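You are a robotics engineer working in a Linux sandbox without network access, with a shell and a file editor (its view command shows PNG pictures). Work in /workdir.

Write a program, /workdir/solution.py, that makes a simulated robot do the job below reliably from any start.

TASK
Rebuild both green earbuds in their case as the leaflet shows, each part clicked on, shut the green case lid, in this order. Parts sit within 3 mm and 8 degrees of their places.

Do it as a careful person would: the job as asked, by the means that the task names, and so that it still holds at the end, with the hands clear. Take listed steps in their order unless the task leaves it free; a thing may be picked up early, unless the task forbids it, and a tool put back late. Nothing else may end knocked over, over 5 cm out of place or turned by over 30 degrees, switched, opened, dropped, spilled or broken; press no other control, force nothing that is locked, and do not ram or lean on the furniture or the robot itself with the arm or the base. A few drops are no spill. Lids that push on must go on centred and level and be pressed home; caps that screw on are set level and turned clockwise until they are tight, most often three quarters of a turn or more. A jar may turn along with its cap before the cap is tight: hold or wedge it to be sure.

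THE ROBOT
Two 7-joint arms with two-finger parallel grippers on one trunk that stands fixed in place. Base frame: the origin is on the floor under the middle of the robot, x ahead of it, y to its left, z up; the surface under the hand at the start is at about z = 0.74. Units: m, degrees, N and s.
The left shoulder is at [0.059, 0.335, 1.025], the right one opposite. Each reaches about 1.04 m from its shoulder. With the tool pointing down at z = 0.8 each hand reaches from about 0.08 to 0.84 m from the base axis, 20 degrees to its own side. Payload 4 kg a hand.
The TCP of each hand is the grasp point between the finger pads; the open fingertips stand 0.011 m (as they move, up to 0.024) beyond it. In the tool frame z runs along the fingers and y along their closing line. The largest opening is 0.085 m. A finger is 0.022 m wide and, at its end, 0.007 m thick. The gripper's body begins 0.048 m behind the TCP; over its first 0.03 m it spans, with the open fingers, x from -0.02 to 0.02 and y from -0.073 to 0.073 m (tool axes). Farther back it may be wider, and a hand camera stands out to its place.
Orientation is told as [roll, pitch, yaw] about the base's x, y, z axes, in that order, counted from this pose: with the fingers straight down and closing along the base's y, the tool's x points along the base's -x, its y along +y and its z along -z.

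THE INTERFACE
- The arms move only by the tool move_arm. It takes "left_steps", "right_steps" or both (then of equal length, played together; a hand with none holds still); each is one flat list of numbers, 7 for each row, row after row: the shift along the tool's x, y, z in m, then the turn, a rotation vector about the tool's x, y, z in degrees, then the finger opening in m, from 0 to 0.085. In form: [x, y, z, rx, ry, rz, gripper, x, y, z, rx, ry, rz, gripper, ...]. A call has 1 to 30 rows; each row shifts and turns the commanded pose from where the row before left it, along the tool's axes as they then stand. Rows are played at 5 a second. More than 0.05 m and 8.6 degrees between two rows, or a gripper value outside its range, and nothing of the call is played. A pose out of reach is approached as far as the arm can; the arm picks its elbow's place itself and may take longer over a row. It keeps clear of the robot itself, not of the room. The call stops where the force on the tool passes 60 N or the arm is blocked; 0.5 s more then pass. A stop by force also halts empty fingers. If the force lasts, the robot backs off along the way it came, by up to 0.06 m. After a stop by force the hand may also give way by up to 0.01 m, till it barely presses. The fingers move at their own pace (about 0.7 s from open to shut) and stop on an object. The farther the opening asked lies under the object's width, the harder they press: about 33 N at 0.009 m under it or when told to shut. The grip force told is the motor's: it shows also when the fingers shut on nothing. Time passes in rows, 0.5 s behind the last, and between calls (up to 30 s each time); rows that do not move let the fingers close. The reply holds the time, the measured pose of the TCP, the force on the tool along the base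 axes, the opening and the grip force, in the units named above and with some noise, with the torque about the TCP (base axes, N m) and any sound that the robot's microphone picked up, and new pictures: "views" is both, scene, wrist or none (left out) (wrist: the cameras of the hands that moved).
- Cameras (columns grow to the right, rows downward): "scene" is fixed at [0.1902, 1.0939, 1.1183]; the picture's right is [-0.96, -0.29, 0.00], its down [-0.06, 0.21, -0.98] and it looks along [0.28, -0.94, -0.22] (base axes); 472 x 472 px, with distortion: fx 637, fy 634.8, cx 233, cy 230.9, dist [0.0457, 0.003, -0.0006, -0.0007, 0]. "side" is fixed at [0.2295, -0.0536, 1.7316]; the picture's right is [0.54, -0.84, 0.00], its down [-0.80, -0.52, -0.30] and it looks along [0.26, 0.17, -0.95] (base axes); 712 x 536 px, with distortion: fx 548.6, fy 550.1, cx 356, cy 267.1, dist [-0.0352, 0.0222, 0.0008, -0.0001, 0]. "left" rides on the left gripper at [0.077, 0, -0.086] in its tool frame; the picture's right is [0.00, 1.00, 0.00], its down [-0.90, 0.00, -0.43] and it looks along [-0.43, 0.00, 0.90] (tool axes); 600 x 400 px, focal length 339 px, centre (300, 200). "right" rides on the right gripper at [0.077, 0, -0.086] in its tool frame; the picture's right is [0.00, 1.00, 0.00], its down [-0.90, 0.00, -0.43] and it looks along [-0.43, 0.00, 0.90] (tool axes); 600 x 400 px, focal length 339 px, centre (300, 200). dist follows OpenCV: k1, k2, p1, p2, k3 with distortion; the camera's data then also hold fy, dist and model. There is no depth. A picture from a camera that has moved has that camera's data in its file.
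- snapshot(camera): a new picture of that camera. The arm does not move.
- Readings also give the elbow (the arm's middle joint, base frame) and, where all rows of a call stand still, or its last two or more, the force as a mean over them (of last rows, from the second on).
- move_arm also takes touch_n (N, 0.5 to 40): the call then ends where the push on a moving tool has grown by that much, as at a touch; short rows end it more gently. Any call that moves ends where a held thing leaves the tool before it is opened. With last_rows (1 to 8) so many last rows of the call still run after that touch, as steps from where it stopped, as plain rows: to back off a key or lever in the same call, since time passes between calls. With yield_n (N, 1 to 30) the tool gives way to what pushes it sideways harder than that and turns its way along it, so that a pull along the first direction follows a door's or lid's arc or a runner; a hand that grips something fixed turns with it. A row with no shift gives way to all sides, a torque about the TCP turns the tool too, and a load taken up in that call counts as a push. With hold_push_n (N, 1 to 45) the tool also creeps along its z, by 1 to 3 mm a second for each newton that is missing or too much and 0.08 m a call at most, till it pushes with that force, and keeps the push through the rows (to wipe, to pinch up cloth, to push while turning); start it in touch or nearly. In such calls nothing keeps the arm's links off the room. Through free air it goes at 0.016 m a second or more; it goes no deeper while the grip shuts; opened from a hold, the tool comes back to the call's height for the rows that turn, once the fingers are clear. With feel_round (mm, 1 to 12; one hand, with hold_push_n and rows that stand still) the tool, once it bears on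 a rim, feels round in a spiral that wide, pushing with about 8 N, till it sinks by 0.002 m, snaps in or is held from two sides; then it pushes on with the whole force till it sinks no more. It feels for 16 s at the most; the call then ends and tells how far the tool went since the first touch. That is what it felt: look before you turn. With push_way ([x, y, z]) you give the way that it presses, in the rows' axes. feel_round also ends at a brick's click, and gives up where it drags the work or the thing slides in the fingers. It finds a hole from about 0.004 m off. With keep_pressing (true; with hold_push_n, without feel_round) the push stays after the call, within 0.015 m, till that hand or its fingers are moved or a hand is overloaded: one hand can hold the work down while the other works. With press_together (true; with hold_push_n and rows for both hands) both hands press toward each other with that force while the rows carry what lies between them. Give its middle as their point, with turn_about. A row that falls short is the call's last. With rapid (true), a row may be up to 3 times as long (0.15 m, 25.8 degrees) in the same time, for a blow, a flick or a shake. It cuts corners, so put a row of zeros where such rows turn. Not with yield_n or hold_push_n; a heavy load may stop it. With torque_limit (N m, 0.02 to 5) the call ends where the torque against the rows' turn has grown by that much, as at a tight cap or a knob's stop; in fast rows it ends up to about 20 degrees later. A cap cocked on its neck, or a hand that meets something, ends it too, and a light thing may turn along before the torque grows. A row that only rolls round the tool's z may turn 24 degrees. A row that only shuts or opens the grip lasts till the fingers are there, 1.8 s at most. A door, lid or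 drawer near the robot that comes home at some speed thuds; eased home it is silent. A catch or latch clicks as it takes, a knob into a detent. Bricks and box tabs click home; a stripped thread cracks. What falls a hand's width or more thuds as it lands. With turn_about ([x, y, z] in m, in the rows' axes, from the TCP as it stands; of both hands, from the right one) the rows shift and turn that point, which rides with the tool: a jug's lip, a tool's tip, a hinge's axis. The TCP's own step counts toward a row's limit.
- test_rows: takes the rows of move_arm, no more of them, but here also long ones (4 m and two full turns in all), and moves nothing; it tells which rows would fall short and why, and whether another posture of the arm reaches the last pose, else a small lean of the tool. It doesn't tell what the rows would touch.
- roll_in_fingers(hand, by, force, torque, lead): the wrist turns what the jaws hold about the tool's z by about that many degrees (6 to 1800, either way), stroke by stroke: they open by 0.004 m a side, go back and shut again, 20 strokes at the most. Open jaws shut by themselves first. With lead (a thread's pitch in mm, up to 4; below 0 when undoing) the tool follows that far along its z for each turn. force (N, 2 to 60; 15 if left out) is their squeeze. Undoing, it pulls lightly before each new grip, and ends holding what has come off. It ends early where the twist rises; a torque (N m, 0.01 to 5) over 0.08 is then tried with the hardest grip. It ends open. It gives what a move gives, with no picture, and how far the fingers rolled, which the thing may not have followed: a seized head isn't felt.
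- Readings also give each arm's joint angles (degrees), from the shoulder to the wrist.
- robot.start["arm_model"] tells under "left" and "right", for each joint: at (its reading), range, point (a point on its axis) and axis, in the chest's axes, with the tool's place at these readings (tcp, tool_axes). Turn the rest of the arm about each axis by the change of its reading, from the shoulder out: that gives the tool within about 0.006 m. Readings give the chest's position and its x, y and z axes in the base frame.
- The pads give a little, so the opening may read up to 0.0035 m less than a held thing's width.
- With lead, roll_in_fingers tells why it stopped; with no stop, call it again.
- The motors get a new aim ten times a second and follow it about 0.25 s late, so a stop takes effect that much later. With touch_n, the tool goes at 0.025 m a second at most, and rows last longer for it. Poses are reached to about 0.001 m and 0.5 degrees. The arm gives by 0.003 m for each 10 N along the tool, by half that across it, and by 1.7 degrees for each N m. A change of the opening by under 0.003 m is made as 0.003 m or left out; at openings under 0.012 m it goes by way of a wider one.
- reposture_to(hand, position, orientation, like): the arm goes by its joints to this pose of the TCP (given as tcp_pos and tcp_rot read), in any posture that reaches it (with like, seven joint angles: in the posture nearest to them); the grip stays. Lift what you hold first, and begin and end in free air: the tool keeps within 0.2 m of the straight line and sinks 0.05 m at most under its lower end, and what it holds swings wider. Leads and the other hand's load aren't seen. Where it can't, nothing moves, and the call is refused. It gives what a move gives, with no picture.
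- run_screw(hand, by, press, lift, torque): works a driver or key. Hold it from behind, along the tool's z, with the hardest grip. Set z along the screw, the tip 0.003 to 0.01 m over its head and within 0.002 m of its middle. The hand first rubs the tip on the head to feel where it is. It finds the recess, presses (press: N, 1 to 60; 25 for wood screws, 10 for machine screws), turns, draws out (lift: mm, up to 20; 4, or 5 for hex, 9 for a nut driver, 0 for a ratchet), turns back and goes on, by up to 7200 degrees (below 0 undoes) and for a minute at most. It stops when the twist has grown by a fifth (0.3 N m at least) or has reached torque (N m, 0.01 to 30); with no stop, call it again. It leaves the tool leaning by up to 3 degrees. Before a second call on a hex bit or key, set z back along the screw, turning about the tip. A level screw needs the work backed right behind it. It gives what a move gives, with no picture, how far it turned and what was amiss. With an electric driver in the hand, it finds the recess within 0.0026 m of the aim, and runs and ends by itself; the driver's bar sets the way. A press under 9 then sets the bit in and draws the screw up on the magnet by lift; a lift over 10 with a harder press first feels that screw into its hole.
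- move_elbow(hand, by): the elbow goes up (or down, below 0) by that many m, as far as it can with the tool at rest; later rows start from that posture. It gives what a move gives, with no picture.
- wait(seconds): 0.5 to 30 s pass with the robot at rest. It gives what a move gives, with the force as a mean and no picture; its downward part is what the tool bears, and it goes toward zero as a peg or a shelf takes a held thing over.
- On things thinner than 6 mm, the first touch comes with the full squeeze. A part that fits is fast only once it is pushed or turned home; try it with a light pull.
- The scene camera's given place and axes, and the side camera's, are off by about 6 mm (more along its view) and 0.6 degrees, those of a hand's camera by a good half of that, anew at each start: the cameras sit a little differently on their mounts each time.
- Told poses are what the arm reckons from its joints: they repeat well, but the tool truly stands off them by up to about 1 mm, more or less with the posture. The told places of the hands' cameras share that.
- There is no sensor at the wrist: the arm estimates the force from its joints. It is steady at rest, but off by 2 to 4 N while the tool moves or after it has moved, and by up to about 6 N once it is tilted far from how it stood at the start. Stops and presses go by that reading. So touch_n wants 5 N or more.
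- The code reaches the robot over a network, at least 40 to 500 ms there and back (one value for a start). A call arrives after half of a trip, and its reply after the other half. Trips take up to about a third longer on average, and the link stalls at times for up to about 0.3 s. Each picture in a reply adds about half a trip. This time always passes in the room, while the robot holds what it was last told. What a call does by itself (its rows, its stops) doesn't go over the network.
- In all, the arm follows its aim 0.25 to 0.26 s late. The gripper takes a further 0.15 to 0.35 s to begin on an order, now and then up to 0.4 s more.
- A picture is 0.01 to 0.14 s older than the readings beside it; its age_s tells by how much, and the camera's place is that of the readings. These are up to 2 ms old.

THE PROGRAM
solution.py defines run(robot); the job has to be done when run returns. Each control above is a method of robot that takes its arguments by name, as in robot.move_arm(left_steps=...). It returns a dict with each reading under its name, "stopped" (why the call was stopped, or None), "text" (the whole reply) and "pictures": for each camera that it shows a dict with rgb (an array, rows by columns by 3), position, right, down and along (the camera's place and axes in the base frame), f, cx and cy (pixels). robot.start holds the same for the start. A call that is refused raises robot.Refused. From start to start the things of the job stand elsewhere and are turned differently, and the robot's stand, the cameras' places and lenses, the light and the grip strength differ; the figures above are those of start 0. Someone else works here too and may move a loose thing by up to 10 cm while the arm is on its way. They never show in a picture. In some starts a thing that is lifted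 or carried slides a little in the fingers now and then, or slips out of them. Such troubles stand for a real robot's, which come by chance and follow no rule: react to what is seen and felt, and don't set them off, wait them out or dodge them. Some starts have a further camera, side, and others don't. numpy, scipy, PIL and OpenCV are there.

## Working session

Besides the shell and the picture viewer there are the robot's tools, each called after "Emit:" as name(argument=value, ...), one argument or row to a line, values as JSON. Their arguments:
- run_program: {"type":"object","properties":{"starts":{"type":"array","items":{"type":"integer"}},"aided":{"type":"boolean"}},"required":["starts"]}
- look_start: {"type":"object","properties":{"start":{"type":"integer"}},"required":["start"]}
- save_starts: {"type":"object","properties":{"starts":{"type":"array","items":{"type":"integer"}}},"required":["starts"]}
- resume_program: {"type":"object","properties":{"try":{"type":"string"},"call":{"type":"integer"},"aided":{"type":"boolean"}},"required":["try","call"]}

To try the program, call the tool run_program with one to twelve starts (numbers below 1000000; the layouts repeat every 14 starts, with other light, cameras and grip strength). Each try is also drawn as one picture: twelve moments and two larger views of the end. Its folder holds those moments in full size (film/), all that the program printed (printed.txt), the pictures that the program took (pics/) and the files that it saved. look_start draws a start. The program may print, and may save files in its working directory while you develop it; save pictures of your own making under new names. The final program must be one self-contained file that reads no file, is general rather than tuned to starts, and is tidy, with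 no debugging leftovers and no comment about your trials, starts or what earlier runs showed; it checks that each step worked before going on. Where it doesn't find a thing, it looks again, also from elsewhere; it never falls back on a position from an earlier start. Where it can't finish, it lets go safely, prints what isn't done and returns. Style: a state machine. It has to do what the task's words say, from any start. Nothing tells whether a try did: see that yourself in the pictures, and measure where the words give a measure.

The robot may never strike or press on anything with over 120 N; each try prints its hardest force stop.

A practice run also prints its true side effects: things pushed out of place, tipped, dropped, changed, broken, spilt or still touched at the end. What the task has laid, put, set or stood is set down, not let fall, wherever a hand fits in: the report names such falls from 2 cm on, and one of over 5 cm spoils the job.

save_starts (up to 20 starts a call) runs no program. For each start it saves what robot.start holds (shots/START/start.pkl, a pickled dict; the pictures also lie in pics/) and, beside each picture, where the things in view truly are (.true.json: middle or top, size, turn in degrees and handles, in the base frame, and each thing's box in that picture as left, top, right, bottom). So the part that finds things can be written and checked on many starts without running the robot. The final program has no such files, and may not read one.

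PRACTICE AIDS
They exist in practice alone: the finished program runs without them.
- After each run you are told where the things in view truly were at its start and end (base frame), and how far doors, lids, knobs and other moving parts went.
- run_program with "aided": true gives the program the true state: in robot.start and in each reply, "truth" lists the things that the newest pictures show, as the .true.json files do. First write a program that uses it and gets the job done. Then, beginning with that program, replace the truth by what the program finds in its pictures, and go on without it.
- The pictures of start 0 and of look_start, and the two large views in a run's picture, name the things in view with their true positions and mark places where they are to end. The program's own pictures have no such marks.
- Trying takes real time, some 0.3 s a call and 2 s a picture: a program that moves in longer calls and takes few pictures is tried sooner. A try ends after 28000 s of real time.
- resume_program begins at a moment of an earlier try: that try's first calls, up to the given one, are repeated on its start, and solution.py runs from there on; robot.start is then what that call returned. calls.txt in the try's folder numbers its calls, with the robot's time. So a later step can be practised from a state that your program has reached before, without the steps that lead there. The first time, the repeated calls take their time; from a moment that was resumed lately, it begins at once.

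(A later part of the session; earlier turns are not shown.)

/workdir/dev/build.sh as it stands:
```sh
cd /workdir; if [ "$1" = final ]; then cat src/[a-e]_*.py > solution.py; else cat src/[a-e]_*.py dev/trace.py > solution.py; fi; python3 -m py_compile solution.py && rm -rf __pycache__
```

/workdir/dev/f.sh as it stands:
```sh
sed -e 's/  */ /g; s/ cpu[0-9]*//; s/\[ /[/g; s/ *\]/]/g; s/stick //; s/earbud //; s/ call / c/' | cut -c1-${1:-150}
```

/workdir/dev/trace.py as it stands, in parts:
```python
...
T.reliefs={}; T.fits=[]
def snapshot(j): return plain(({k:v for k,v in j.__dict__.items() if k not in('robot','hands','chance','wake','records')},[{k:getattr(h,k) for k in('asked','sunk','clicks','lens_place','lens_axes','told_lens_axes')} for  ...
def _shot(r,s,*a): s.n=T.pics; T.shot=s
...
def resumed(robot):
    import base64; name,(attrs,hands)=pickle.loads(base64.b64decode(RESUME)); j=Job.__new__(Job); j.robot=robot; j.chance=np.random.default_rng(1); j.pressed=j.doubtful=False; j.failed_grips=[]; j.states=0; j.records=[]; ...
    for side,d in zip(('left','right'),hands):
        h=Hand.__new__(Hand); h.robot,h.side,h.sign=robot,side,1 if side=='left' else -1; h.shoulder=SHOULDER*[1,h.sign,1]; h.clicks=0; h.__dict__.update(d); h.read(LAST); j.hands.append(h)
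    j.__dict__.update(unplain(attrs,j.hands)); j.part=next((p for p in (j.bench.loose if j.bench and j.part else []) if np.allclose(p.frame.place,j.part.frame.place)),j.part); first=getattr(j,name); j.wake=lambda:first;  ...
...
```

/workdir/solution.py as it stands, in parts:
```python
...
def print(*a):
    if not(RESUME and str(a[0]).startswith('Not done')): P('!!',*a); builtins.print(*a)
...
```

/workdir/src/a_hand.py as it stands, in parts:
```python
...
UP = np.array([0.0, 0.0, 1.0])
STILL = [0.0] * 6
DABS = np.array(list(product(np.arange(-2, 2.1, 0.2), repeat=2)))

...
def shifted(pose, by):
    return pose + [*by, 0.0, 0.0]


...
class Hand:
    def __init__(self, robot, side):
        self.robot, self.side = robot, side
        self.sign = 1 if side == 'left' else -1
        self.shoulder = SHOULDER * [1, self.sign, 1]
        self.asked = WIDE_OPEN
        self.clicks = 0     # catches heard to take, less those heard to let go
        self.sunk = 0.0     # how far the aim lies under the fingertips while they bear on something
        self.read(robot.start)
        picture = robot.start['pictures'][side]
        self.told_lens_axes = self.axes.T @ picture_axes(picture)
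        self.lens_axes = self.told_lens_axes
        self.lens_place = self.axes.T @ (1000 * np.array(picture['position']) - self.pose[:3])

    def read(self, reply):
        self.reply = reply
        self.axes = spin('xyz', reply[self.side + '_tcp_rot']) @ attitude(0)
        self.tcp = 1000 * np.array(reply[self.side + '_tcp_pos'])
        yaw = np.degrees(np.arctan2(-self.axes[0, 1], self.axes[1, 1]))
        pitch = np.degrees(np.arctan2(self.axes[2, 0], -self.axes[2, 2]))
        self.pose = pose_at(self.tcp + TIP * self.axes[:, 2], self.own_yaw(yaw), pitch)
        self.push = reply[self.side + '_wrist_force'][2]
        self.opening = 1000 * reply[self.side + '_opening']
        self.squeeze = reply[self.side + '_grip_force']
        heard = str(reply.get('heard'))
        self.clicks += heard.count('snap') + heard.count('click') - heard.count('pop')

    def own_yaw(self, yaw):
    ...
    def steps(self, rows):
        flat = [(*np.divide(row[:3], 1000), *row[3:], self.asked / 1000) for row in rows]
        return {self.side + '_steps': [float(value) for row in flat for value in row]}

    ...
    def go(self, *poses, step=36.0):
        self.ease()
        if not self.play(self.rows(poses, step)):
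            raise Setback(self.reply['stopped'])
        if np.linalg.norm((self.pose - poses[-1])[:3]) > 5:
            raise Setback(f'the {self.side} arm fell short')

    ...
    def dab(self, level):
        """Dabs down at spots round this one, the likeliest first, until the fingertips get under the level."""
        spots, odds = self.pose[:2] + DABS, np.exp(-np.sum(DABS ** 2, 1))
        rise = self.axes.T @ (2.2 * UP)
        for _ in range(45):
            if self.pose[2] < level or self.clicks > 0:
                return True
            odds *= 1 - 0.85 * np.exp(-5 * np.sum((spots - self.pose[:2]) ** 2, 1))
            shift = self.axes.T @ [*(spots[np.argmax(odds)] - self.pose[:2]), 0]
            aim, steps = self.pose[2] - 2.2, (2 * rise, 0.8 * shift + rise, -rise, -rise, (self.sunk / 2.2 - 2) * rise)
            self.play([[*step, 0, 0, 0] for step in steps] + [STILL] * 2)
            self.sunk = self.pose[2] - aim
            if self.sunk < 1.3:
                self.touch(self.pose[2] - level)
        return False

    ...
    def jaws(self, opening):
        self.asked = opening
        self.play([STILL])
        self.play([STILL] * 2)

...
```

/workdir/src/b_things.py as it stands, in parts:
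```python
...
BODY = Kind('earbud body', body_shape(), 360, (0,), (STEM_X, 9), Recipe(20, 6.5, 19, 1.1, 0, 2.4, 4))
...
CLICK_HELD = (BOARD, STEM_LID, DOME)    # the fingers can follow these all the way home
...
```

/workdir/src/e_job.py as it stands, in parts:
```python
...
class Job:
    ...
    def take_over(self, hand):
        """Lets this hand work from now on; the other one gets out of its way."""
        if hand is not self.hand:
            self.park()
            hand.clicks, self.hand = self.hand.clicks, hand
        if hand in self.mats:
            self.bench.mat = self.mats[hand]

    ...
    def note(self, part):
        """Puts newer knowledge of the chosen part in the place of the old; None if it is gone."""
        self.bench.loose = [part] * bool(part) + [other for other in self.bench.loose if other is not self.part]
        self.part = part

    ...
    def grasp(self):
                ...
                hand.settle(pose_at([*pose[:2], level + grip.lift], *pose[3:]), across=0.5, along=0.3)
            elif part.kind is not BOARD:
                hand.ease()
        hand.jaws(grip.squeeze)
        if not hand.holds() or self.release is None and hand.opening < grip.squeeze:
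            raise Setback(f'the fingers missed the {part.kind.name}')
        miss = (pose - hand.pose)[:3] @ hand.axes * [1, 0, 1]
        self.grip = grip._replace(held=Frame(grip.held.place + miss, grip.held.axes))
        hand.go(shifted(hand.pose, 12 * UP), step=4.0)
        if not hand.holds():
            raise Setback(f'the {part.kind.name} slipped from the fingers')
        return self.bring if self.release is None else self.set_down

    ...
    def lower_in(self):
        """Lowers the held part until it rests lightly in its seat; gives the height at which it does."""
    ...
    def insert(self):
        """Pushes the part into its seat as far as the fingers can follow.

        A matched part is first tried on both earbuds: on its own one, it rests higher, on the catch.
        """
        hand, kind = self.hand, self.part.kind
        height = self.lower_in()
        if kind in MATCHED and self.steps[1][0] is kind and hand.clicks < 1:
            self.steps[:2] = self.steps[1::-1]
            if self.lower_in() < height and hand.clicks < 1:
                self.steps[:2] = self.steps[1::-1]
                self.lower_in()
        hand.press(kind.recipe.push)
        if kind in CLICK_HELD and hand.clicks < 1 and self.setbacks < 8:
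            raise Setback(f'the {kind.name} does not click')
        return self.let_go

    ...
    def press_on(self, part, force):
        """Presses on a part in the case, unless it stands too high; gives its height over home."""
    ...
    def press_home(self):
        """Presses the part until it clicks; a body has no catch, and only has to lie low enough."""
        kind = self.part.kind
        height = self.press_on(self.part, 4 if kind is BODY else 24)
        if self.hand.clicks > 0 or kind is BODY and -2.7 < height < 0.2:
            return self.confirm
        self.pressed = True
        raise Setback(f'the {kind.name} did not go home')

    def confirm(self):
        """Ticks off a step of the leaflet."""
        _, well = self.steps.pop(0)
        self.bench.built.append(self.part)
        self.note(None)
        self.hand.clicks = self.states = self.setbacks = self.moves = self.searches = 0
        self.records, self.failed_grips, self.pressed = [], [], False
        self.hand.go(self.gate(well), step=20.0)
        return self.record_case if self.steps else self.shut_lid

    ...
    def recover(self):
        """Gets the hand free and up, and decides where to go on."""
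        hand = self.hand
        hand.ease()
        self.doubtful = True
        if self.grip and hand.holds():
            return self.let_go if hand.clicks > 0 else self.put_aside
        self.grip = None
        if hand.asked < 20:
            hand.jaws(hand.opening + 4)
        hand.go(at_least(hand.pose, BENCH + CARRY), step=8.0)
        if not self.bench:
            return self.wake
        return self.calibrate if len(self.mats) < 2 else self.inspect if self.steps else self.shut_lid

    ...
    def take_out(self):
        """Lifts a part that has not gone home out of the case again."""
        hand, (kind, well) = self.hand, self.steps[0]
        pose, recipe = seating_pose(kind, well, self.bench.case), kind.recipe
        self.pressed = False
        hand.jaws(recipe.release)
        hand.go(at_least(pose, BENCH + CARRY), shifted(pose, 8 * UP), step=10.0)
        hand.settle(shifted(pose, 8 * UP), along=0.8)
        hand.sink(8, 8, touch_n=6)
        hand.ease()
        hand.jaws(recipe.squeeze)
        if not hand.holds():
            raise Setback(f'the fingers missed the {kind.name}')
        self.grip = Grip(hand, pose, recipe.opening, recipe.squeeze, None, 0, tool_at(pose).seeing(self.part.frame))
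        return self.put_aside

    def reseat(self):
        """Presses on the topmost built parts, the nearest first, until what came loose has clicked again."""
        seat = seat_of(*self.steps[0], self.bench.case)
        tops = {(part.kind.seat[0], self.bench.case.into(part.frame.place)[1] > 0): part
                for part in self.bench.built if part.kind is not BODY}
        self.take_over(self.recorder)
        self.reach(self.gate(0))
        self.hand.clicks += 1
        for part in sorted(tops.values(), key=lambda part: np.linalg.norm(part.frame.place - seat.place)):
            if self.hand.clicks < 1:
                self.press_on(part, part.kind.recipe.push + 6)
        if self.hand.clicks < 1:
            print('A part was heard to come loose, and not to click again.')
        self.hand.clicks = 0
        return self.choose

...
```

```bash
cd /workdir && for r in 068_start156 068_start157 068_start171 065_start141 065_start153; do echo == $r; grep -n -B5 -A6 "heard pop" runs/$r/log.txt | sh dev/f.sh 110 | cut -d- -f2- | head -16; done
```

```text
== 068_start156
insert r speaker c1022 t1676 mem257
 outline [0.5 -0.1] -0.2 0.92 pic135
 touch [-11.1 -13.9 13.7] y-0 p-1 f3.6 o12.5 g23 
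 heard snap c1037 [-10.7 -13.1 13.6] y-0 p0 f13.1
 press [-10.7 -13.1 13.6] y-0 p0 f13.1 o12.5 g24 snap <snap>
11.2 -14.4 13.9] y-0 p0 f3.7
 heard snap c1039 [-11.3 -14.5 13.8] y-0 p0 f2.5
 jaws 20.0 [-11.2 -14.4 13.9] y-0 p0 f2.5 o20.5 g0 
study r dome c1053 t1723 mem257
 seen dome [-140.7 -172.6 6.2] y-0 t0 s231 m0.99 True 3 pic141 
 grip right [-140.7 -172.6 3.3] y0 p0 o28.0 sq14.0 floor 740.0 held [0. 0. 3.3] -> False
grasp r dome c1065 t1739 mem257
== 068_start157
 touch [-10.8 13.4 19.] y0 p-0 f4.0 o16.1 g6 
 outline [1. 0.3] 0.4 0.99 pic240
 touch [-9.7 -12.9 17.4] y0 p-0 f2.9 o16.1 g5 
 outline [1. 0.] 0.4 1.00 pic241
 touch [-10.3 14.3 19.] y0 p-0 f3.8 o16.1 g5 
9.7 14.7 17.9] y0 p-0 f14.4
 heard snap, snap c1641 [-9.8 14.5 16.7] y0 p-0 f15.8
 press [-9.8 14.5 16.7] y0 p-0 f15.8 o16.4 g6 snap, snap <snap>
 jaws 23.5 [-10.3 13.8 16.2] y0 p-0 f0.3 o23.4 g0 
study r dome c1658 t2113 mem323
 seen dome [102.4 -15.6 6.2] y-0 t0 s220 m0.96 True 3 pic247 
 grip right [109.9 -15.6 3.6] y0 p-12 o25.8 sq14.6 floor 740.0 held [8. -0. 2.] -> [-51.6 9.7 7.6] y0 p-12
== 068_start171
insert r speaker c1131 t1410 mem317
 outline [1. 0.3] 0.2 0.99 pic180
 touch [-9.7 14.4 13.6] y0 p-0 f0.0 o12.0 g27 
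 heard snap c1141 [-9.6 14.7 13.3] y0 p-0 f11.0
 press [-9.6 14.7 13.3] y0 p-0 f11.0 o12.0 g27 snap <snap>
9.8 14.6 13.6] y0 p-0 f-1.0
 heard snap c1143 [-10. 14.5 12.6] y0 p-0 f-0.1
 jaws 20.0 [-9.9 14.6 12.8] y0 p-0 f-0.1 o20.0 g0 
study r speaker c1158 t1441 mem317
 seen ear tip [44.2 -66.1 8.2] y0 t0 s87 m0.98 True 3 pic186 
study r speaker c1170 t1458 mem317
 seen speaker [127.8 137.4 3.2] y0 t0 s64 m0.99 True 2 pic188 
== 065_start141
insert r speaker c887 t1398
 outline [0.7 0.3] 0.2 0.97 pic137
 touch [-9.8 14. 13.5] y0 p-0 f1.1 o12.5 g10 
 heard snap c900 [-9.5 14.1 13.2] y0 p-0 f10.3
 press [-9.5 14.1 13.2] y0 p-0 f10.3 o12.5 g10 snap <snap>
10.7 13.9 12.5] y0 p0 f-1.5
 jaws 20.0 [-10.6 13.9 12.7] y0 p0 f-1.3 o19.5 g0 
press_home r speaker c904 t1426
 heard snap c908 [-9.8 13.7 17.7] y0 p-0 f0.4
 touch [-9.5 14.2 17.4] y0 p-0 f2.1 o0.0 g14 
 press [-9.5 14.2 17.4] y0 p-0 f2.1 o0.0 g14 <snap>
study r speaker c923 t1456
== 065_start153
 touch [-10.8 14. 17.6] y0 p0 f4.5 o17.3 g9 
 outline [0.2 0.2] 0.2 0.99 pic213
 touch [-10.6 -13.2 16.4] y0 p0 f6.3 o16.9 g8 
 outline [0.3 0.2] 0.1 0.97 pic214
 touch [-10.7 13.9 17.6] y0 p0 f4.3 o16.9 g8 
10.5 14.5 16.9] y-0 p-0 f15.3
 heard snap, snap c1441 [-10.7 14.5 15.8] y-0 p-0 f17.7
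 press [-10.7 14.5 15.8] y-0 p-0 f17.7 o16.9 g8 snap, snap <snap>
 jaws 23.5 [-10.9 14. 15.7] y0 p0 f2.4 o23.0 g0 
study l dome c1459 t1186
 seen dome [57.4 223.9 6.2] y0 t0 s223 m0.98 True 3 pic220 
 grip left [57.4 223.9 3.3] y0 p0 o28.0 sq14.0 floor 740.0 held [0. 0. 3.3] -> False
```

```bash
cd /workdir && grep -h "heard" runs/0[4-6]*/log.txt | sed -e 's/ call.*//; s/^ *//' | sort | uniq -c
cat > /tmp/e.py <<'EOF'
import sys; sys.path.insert(0,'dev'); from sub import sub
sub('src/a_hand.py',
"""DABS = np.array(""", """CATCH_SOUNDS = {'snap': 1, 'click': 1, 'pop': -1}
DABS = np.array(""",
"""        self.sunk = 0.0     # how far""", """        self.caught = False  # whether the last catch that was heard took
        self.sunk = 0.0     # how far""",
"""        heard = str(reply.get('heard'))
        self.clicks += heard.count('snap') + heard.count('click') - heard.count('pop')
""", """        for sound in str(reply.get('heard')).split(','):
            change = sum(worth * sound.count(name) for name, worth in CATCH_SOUNDS.items())
            self.clicks += change
            self.caught = change > 0 or self.caught and (change == 0 or self.clicks > 0)
""",
"if self.pose[2] < level or self.clicks > 0:", "if self.pose[2] < level or self.caught:")
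sub('src/a_hand.py',
"""        self.clicks = 0     # catches""", """        self.clicks = 0         # catches""",
"""        self.caught = False  # whether the last catch that was heard took""", """        self.caught = False     # whether the part in work was last heard to take""",
"""        self.sunk = 0.0     # how far""", """        self.sunk = 0.0         # how far""")
sub('src/e_job.py',
"hand.clicks, self.hand = self.hand.clicks, hand", "hand.clicks, hand.caught, self.hand = self.hand.clicks, self.hand.caught, hand",
"""        hand.go(shifted(hand.pose, 12 * UP), step=4.0)
        if not""", """        hand.go(shifted(hand.pose, 12 * UP), step=4.0)
        hand.caught = False
        if not""",
"self.steps[1][0] is kind and hand.clicks < 1:", "self.steps[1][0] is kind and not hand.caught:",
"if self.lower_in() < height and hand.clicks < 1:", "if self.lower_in() < height and not hand.caught:",
"if kind in CLICK_HELD and hand.clicks < 1 and self.setbacks < 8:", "if kind in CLICK_HELD and not hand.caught and self.setbacks < 8:",
"""        if self.hand.clicks > 0 or kind is BODY and -2.7 < height < 0.2:
""", """        if self.hand.clicks > 0 or -2.7 < height < (0.2 if kind is BODY else 1) and (kind is BODY or self.hand.caught):
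""",
"""        _, well = self.steps.pop(0)
        self.bench.built.append(self.part)
        self.note(None)
        self.hand.clicks = self.states = self.setbacks = self.moves = self.searches = 0
""", """        kind, well = self.steps.pop(0)
        self.bench.built.append(self.part)
        self.note(None)
        self.hand.clicks, self.hand.caught = -(kind is not BODY and self.hand.clicks < 1), False
        self.states = self.setbacks = self.moves = self.searches = 0
""",
"return self.let_go if hand.clicks > 0 else self.put_aside", "return self.let_go if hand.caught else self.put_aside",
"""        self.pressed = False
        hand.jaws(recipe.release)""", """        self.pressed = hand.caught = False
        hand.jaws(recipe.release)""",
"""        self.hand.clicks = 0
        return self.choose""", """        self.hand.clicks, self.hand.caught = 0, False
        return self.choose""")
EOF
cp -r src /tmp/src_068 && python3 /tmp/e.py && diff -r /tmp/src_068 src | head -120
```

```text
     34 heard click
     14 heard pop
      1 heard pop, pop, snap
      1 heard pop, snap
    483 heard snap
      2 heard snap, snap
diff -r /tmp/src_068/a_hand.py src/a_hand.py
27a28
> CATCH_SOUNDS = {'snap': 1, 'click': 1, 'pop': -1}
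88,89c89,91
<         self.clicks = 0     # catches heard to take, less those heard to let go
<         self.sunk = 0.0     # how far the aim lies under the fingertips while they bear on something
---
>         self.clicks = 0         # catches heard to take, less those heard to let go
>         self.caught = False     # whether the part in work was last heard to take
>         self.sunk = 0.0         # how far the aim lies under the fingertips while they bear on something
106,107c108,111
<         heard = str(reply.get('heard'))
<         self.clicks += heard.count('snap') + heard.count('click') - heard.count('pop')
---
>         for sound in str(reply.get('heard')).split(','):
>             change = sum(worth * sound.count(name) for name, worth in CATCH_SOUNDS.items())
>             self.clicks += change
>             self.caught = change > 0 or self.caught and (change == 0 or self.clicks > 0)
206c210
<             if self.pose[2] < level or self.clicks > 0:
---
>             if self.pose[2] < level or self.caught:
diff -r /tmp/src_068/e_job.py src/e_job.py
84c84
<             hand.clicks, self.hand = self.hand.clicks, hand
---
>             hand.clicks, hand.caught, self.hand = self.hand.clicks, self.hand.caught, hand
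320a321
>         hand.caught = False
381c382
<         if kind in MATCHED and self.steps[1][0] is kind and hand.clicks < 1:
---
>         if kind in MATCHED and self.steps[1][0] is kind and not hand.caught:
383c384
<             if self.lower_in() < height and hand.clicks < 1:
---
>             if self.lower_in() < height and not hand.caught:
387c388
<         if kind in CLICK_HELD and hand.clicks < 1 and self.setbacks < 8:
---
>         if kind in CLICK_HELD and not hand.caught and self.setbacks < 8:
424c425
<         if self.hand.clicks > 0 or kind is BODY and -2.7 < height < 0.2:
---
>         if self.hand.clicks > 0 or -2.7 < height < (0.2 if kind is BODY else 1) and (kind is BODY or self.hand.caught):
431c432
<         _, well = self.steps.pop(0)
---
>         kind, well = self.steps.pop(0)
434c435,436
<         self.hand.clicks = self.states = self.setbacks = self.moves = self.searches = 0
---
>         self.hand.clicks, self.hand.caught = -(kind is not BODY and self.hand.clicks < 1), False
>         self.states = self.setbacks = self.moves = self.searches = 0
467c469
<             return self.let_go if hand.clicks > 0 else self.put_aside
---
>             return self.let_go if hand.caught else self.put_aside
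533c535
<         self.pressed = False
---
>         self.pressed = hand.caught = False
558c560
<         self.hand.clicks = 0
---
>         self.hand.clicks, self.hand.caught = 0, False
```

```bash
cd /workdir && cat > /tmp/e.py <<'EOF'
import sys; sys.path.insert(0,'dev'); from sub import sub
sub('src/a_hand.py',
"""        for sound in str(reply.get('heard')).split(','):
            change = sum(worth * sound.count(name) for name, worth in CATCH_SOUNDS.items())
            self.clicks += change
            self.caught = change > 0 or self.caught and (change == 0 or self.clicks > 0)
""", """        for sound in str(reply.get('heard')).replace(',', ' ').split():
            if sound in CATCH_SOUNDS:
                self.clicks += CATCH_SOUNDS[sound]
                self.caught = self.clicks > 0 or CATCH_SOUNDS[sound] > 0

    def listen_anew(self, one_is_loose=False):
        \"\"\"Forgets what has been heard, except that a built part has come loose.\"\"\"
        self.clicks, self.caught = -int(one_is_loose), False
""")
sub('src/e_job.py',
"""        hand.caught = False
        if not""", """        hand.listen_anew(hand.clicks < 0)
        if not""",
"""        kind = self.part.kind
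        height = self.press_on(self.part, 4 if kind is BODY else 24)
        if self.hand.clicks > 0 or -2.7 < height < (0.2 if kind is BODY else 1) and (kind is BODY or self.hand.caught):
""", """        hand, kind = self.hand, self.part.kind
        height = self.press_on(self.part, 4 if kind is BODY else 24)
        if hand.clicks > 0 or (-2.7 < height < 0.2 if kind is BODY else hand.caught and abs(height) < 1):
""",
"        self.hand.clicks, self.hand.caught = -(kind is not BODY and self.hand.clicks < 1), False\n",
"        self.hand.listen_anew(self.hand.clicks < (0 if kind is BODY else 1))\n",
"""        self.pressed = hand.caught = False
""", """        self.pressed = False
        hand.listen_anew(hand.clicks < 0)
""",
"        self.hand.clicks, self.hand.caught = 0, False\n", "        self.hand.listen_anew()\n",
"        hand.clicks = 0\n", "        hand.listen_anew()\n")
EOF
python3 /tmp/e.py && sed -i "s/for k in('asked','sunk','clicks',/for k in('asked','sunk','clicks','caught',/; s/h.clicks=0; h.__dict__/h.clicks=0; h.caught=False; h.__dict__/" dev/trace.py && diff -r /tmp/src_068 src; grep -n "clicks\|caught" src/*.py; awk 'length>120' src/*.py
```

```text
diff -r /tmp/src_068/a_hand.py src/a_hand.py
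27a28
> CATCH_SOUNDS = {'snap': 1, 'click': 1, 'pop': -1}
88,89c89,91
<         self.clicks = 0     # catches heard to take, less those heard to let go
<         self.sunk = 0.0     # how far the aim lies under the fingertips while they bear on something
---
>         self.clicks = 0         # catches heard to take, less those heard to let go
>         self.caught = False     # whether the part in work was last heard to take
>         self.sunk = 0.0         # how far the aim lies under the fingertips while they bear on something
106,107c108,115
<         heard = str(reply.get('heard'))
<         self.clicks += heard.count('snap') + heard.count('click') - heard.count('pop')
---
>         for sound in str(reply.get('heard')).replace(',', ' ').split():
>             if sound in CATCH_SOUNDS:
>                 self.clicks += CATCH_SOUNDS[sound]
>                 self.caught = self.clicks > 0 or CATCH_SOUNDS[sound] > 0
> 
>     def listen_anew(self, one_is_loose=False):
>         """Forgets what has been heard, except that a built part has come loose."""
>         self.clicks, self.caught = -int(one_is_loose), False
206c214
<             if self.pose[2] < level or self.clicks > 0:
---
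>             if self.pose[2] < level or self.caught:
diff -r /tmp/src_068/e_job.py src/e_job.py
84c84
<             hand.clicks, self.hand = self.hand.clicks, hand
---
>             hand.clicks, hand.caught, self.hand = self.hand.clicks, self.hand.caught, hand
320a321
>         hand.listen_anew(hand.clicks < 0)
381c382
<         if kind in MATCHED and self.steps[1][0] is kind and hand.clicks < 1:
---
>         if kind in MATCHED and self.steps[1][0] is kind and not hand.caught:
383c384
<             if self.lower_in() < height and hand.clicks < 1:
---
>             if self.lower_in() < height and not hand.caught:
387c388
<         if kind in CLICK_HELD and hand.clicks < 1 and self.setbacks < 8:
---
>         if kind in CLICK_HELD and not hand.caught and self.setbacks < 8:
422c423
<         kind = self.part.kind
---
>         hand, kind = self.hand, self.part.kind
424c425
<         if self.hand.clicks > 0 or kind is BODY and -2.7 < height < 0.2:
---
>         if hand.clicks > 0 or (-2.7 < height < 0.2 if kind is BODY else hand.caught and abs(height) < 1):
431c432
<         _, well = self.steps.pop(0)
---
>         kind, well = self.steps.pop(0)
434c435,436
<         self.hand.clicks = self.states = self.setbacks = self.moves = self.searches = 0
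---
>         self.hand.listen_anew(self.hand.clicks < (0 if kind is BODY else 1))
>         self.states = self.setbacks = self.moves = self.searches = 0
447c449
<         hand.clicks = 0
---
>         hand.listen_anew()
467c469
<             return self.let_go if hand.clicks > 0 else self.put_aside
---
>             return self.let_go if hand.caught else self.put_aside
533a536
>         hand.listen_anew(hand.clicks < 0)
558c561
<         self.hand.clicks = 0
---
>         self.hand.listen_anew()
src/a_hand.py:89:        self.clicks = 0         # catches heard to take, less those heard to let go
src/a_hand.py:90:        self.caught = False     # whether the part in work was last heard to take
src/a_hand.py:110:                self.clicks += CATCH_SOUNDS[sound]
src/a_hand.py:111:                self.caught = self.clicks > 0 or CATCH_SOUNDS[sound] > 0
src/a_hand.py:115:        self.clicks, self.caught = -int(one_is_loose), False
src/a_hand.py:214:            if self.pose[2] < level or self.caught:
src/a_hand.py:235:            if self.clicks > 0 or self.push > force:
src/b_things.py:175:MATCHED = (STEM_LID, DOME)              # each of these clicks on only one of the two earbuds
src/e_job.py:84:            hand.clicks, hand.caught, self.hand = self.hand.clicks, self.hand.caught, hand
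src/e_job.py:213:        if self.hand.clicks < 0:
src/e_job.py:321:        hand.listen_anew(hand.clicks < 0)
src/e_job.py:382:        if kind in MATCHED and self.steps[1][0] is kind and not hand.caught:
src/e_job.py:384:            if self.lower_in() < height and not hand.caught:
src/e_job.py:388:        if kind in CLICK_HELD and not hand.caught and self.setbacks < 8:
src/e_job.py:400:        return self.confirm if hand.clicks > 0 else self.press_home
src/e_job.py:422:        """Presses the part until it clicks; a body has no catch, and only has to lie low enough."""
src/e_job.py:425:        if hand.clicks > 0 or (-2.7 < height < 0.2 if kind is BODY else hand.caught and abs(height) < 1):
src/e_job.py:435:        self.hand.listen_anew(self.hand.clicks < (0 if kind is BODY else 1))
src/e_job.py:442:        """Pushes the lid over from behind until its catch clicks."""
src/e_job.py:456:        if hand.clicks < 1 or abs(height) > 1.5:
src/e_job.py:469:            return self.let_go if hand.caught else self.put_aside
src/e_job.py:536:        hand.listen_anew(hand.clicks < 0)
src/e_job.py:555:        self.hand.clicks += 1
src/e_job.py:557:            if self.hand.clicks < 1:
src/e_job.py:559:        if self.hand.clicks < 1:
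```

```bash
cd /workdir && sh dev/build.sh final && python3 -c "import ast,solution; print('ok')" && awk 'length>120' solution.py && wc -l solution.py && tail -5 solution.py && (python3 -m pyflakes solution.py 2>/dev/null || true) && cp solution.py /workdir/dev/solution_069.py
```

```text
ok
1931 solution.py
        self.park()


def run(robot):
    Job(robot).run()
```

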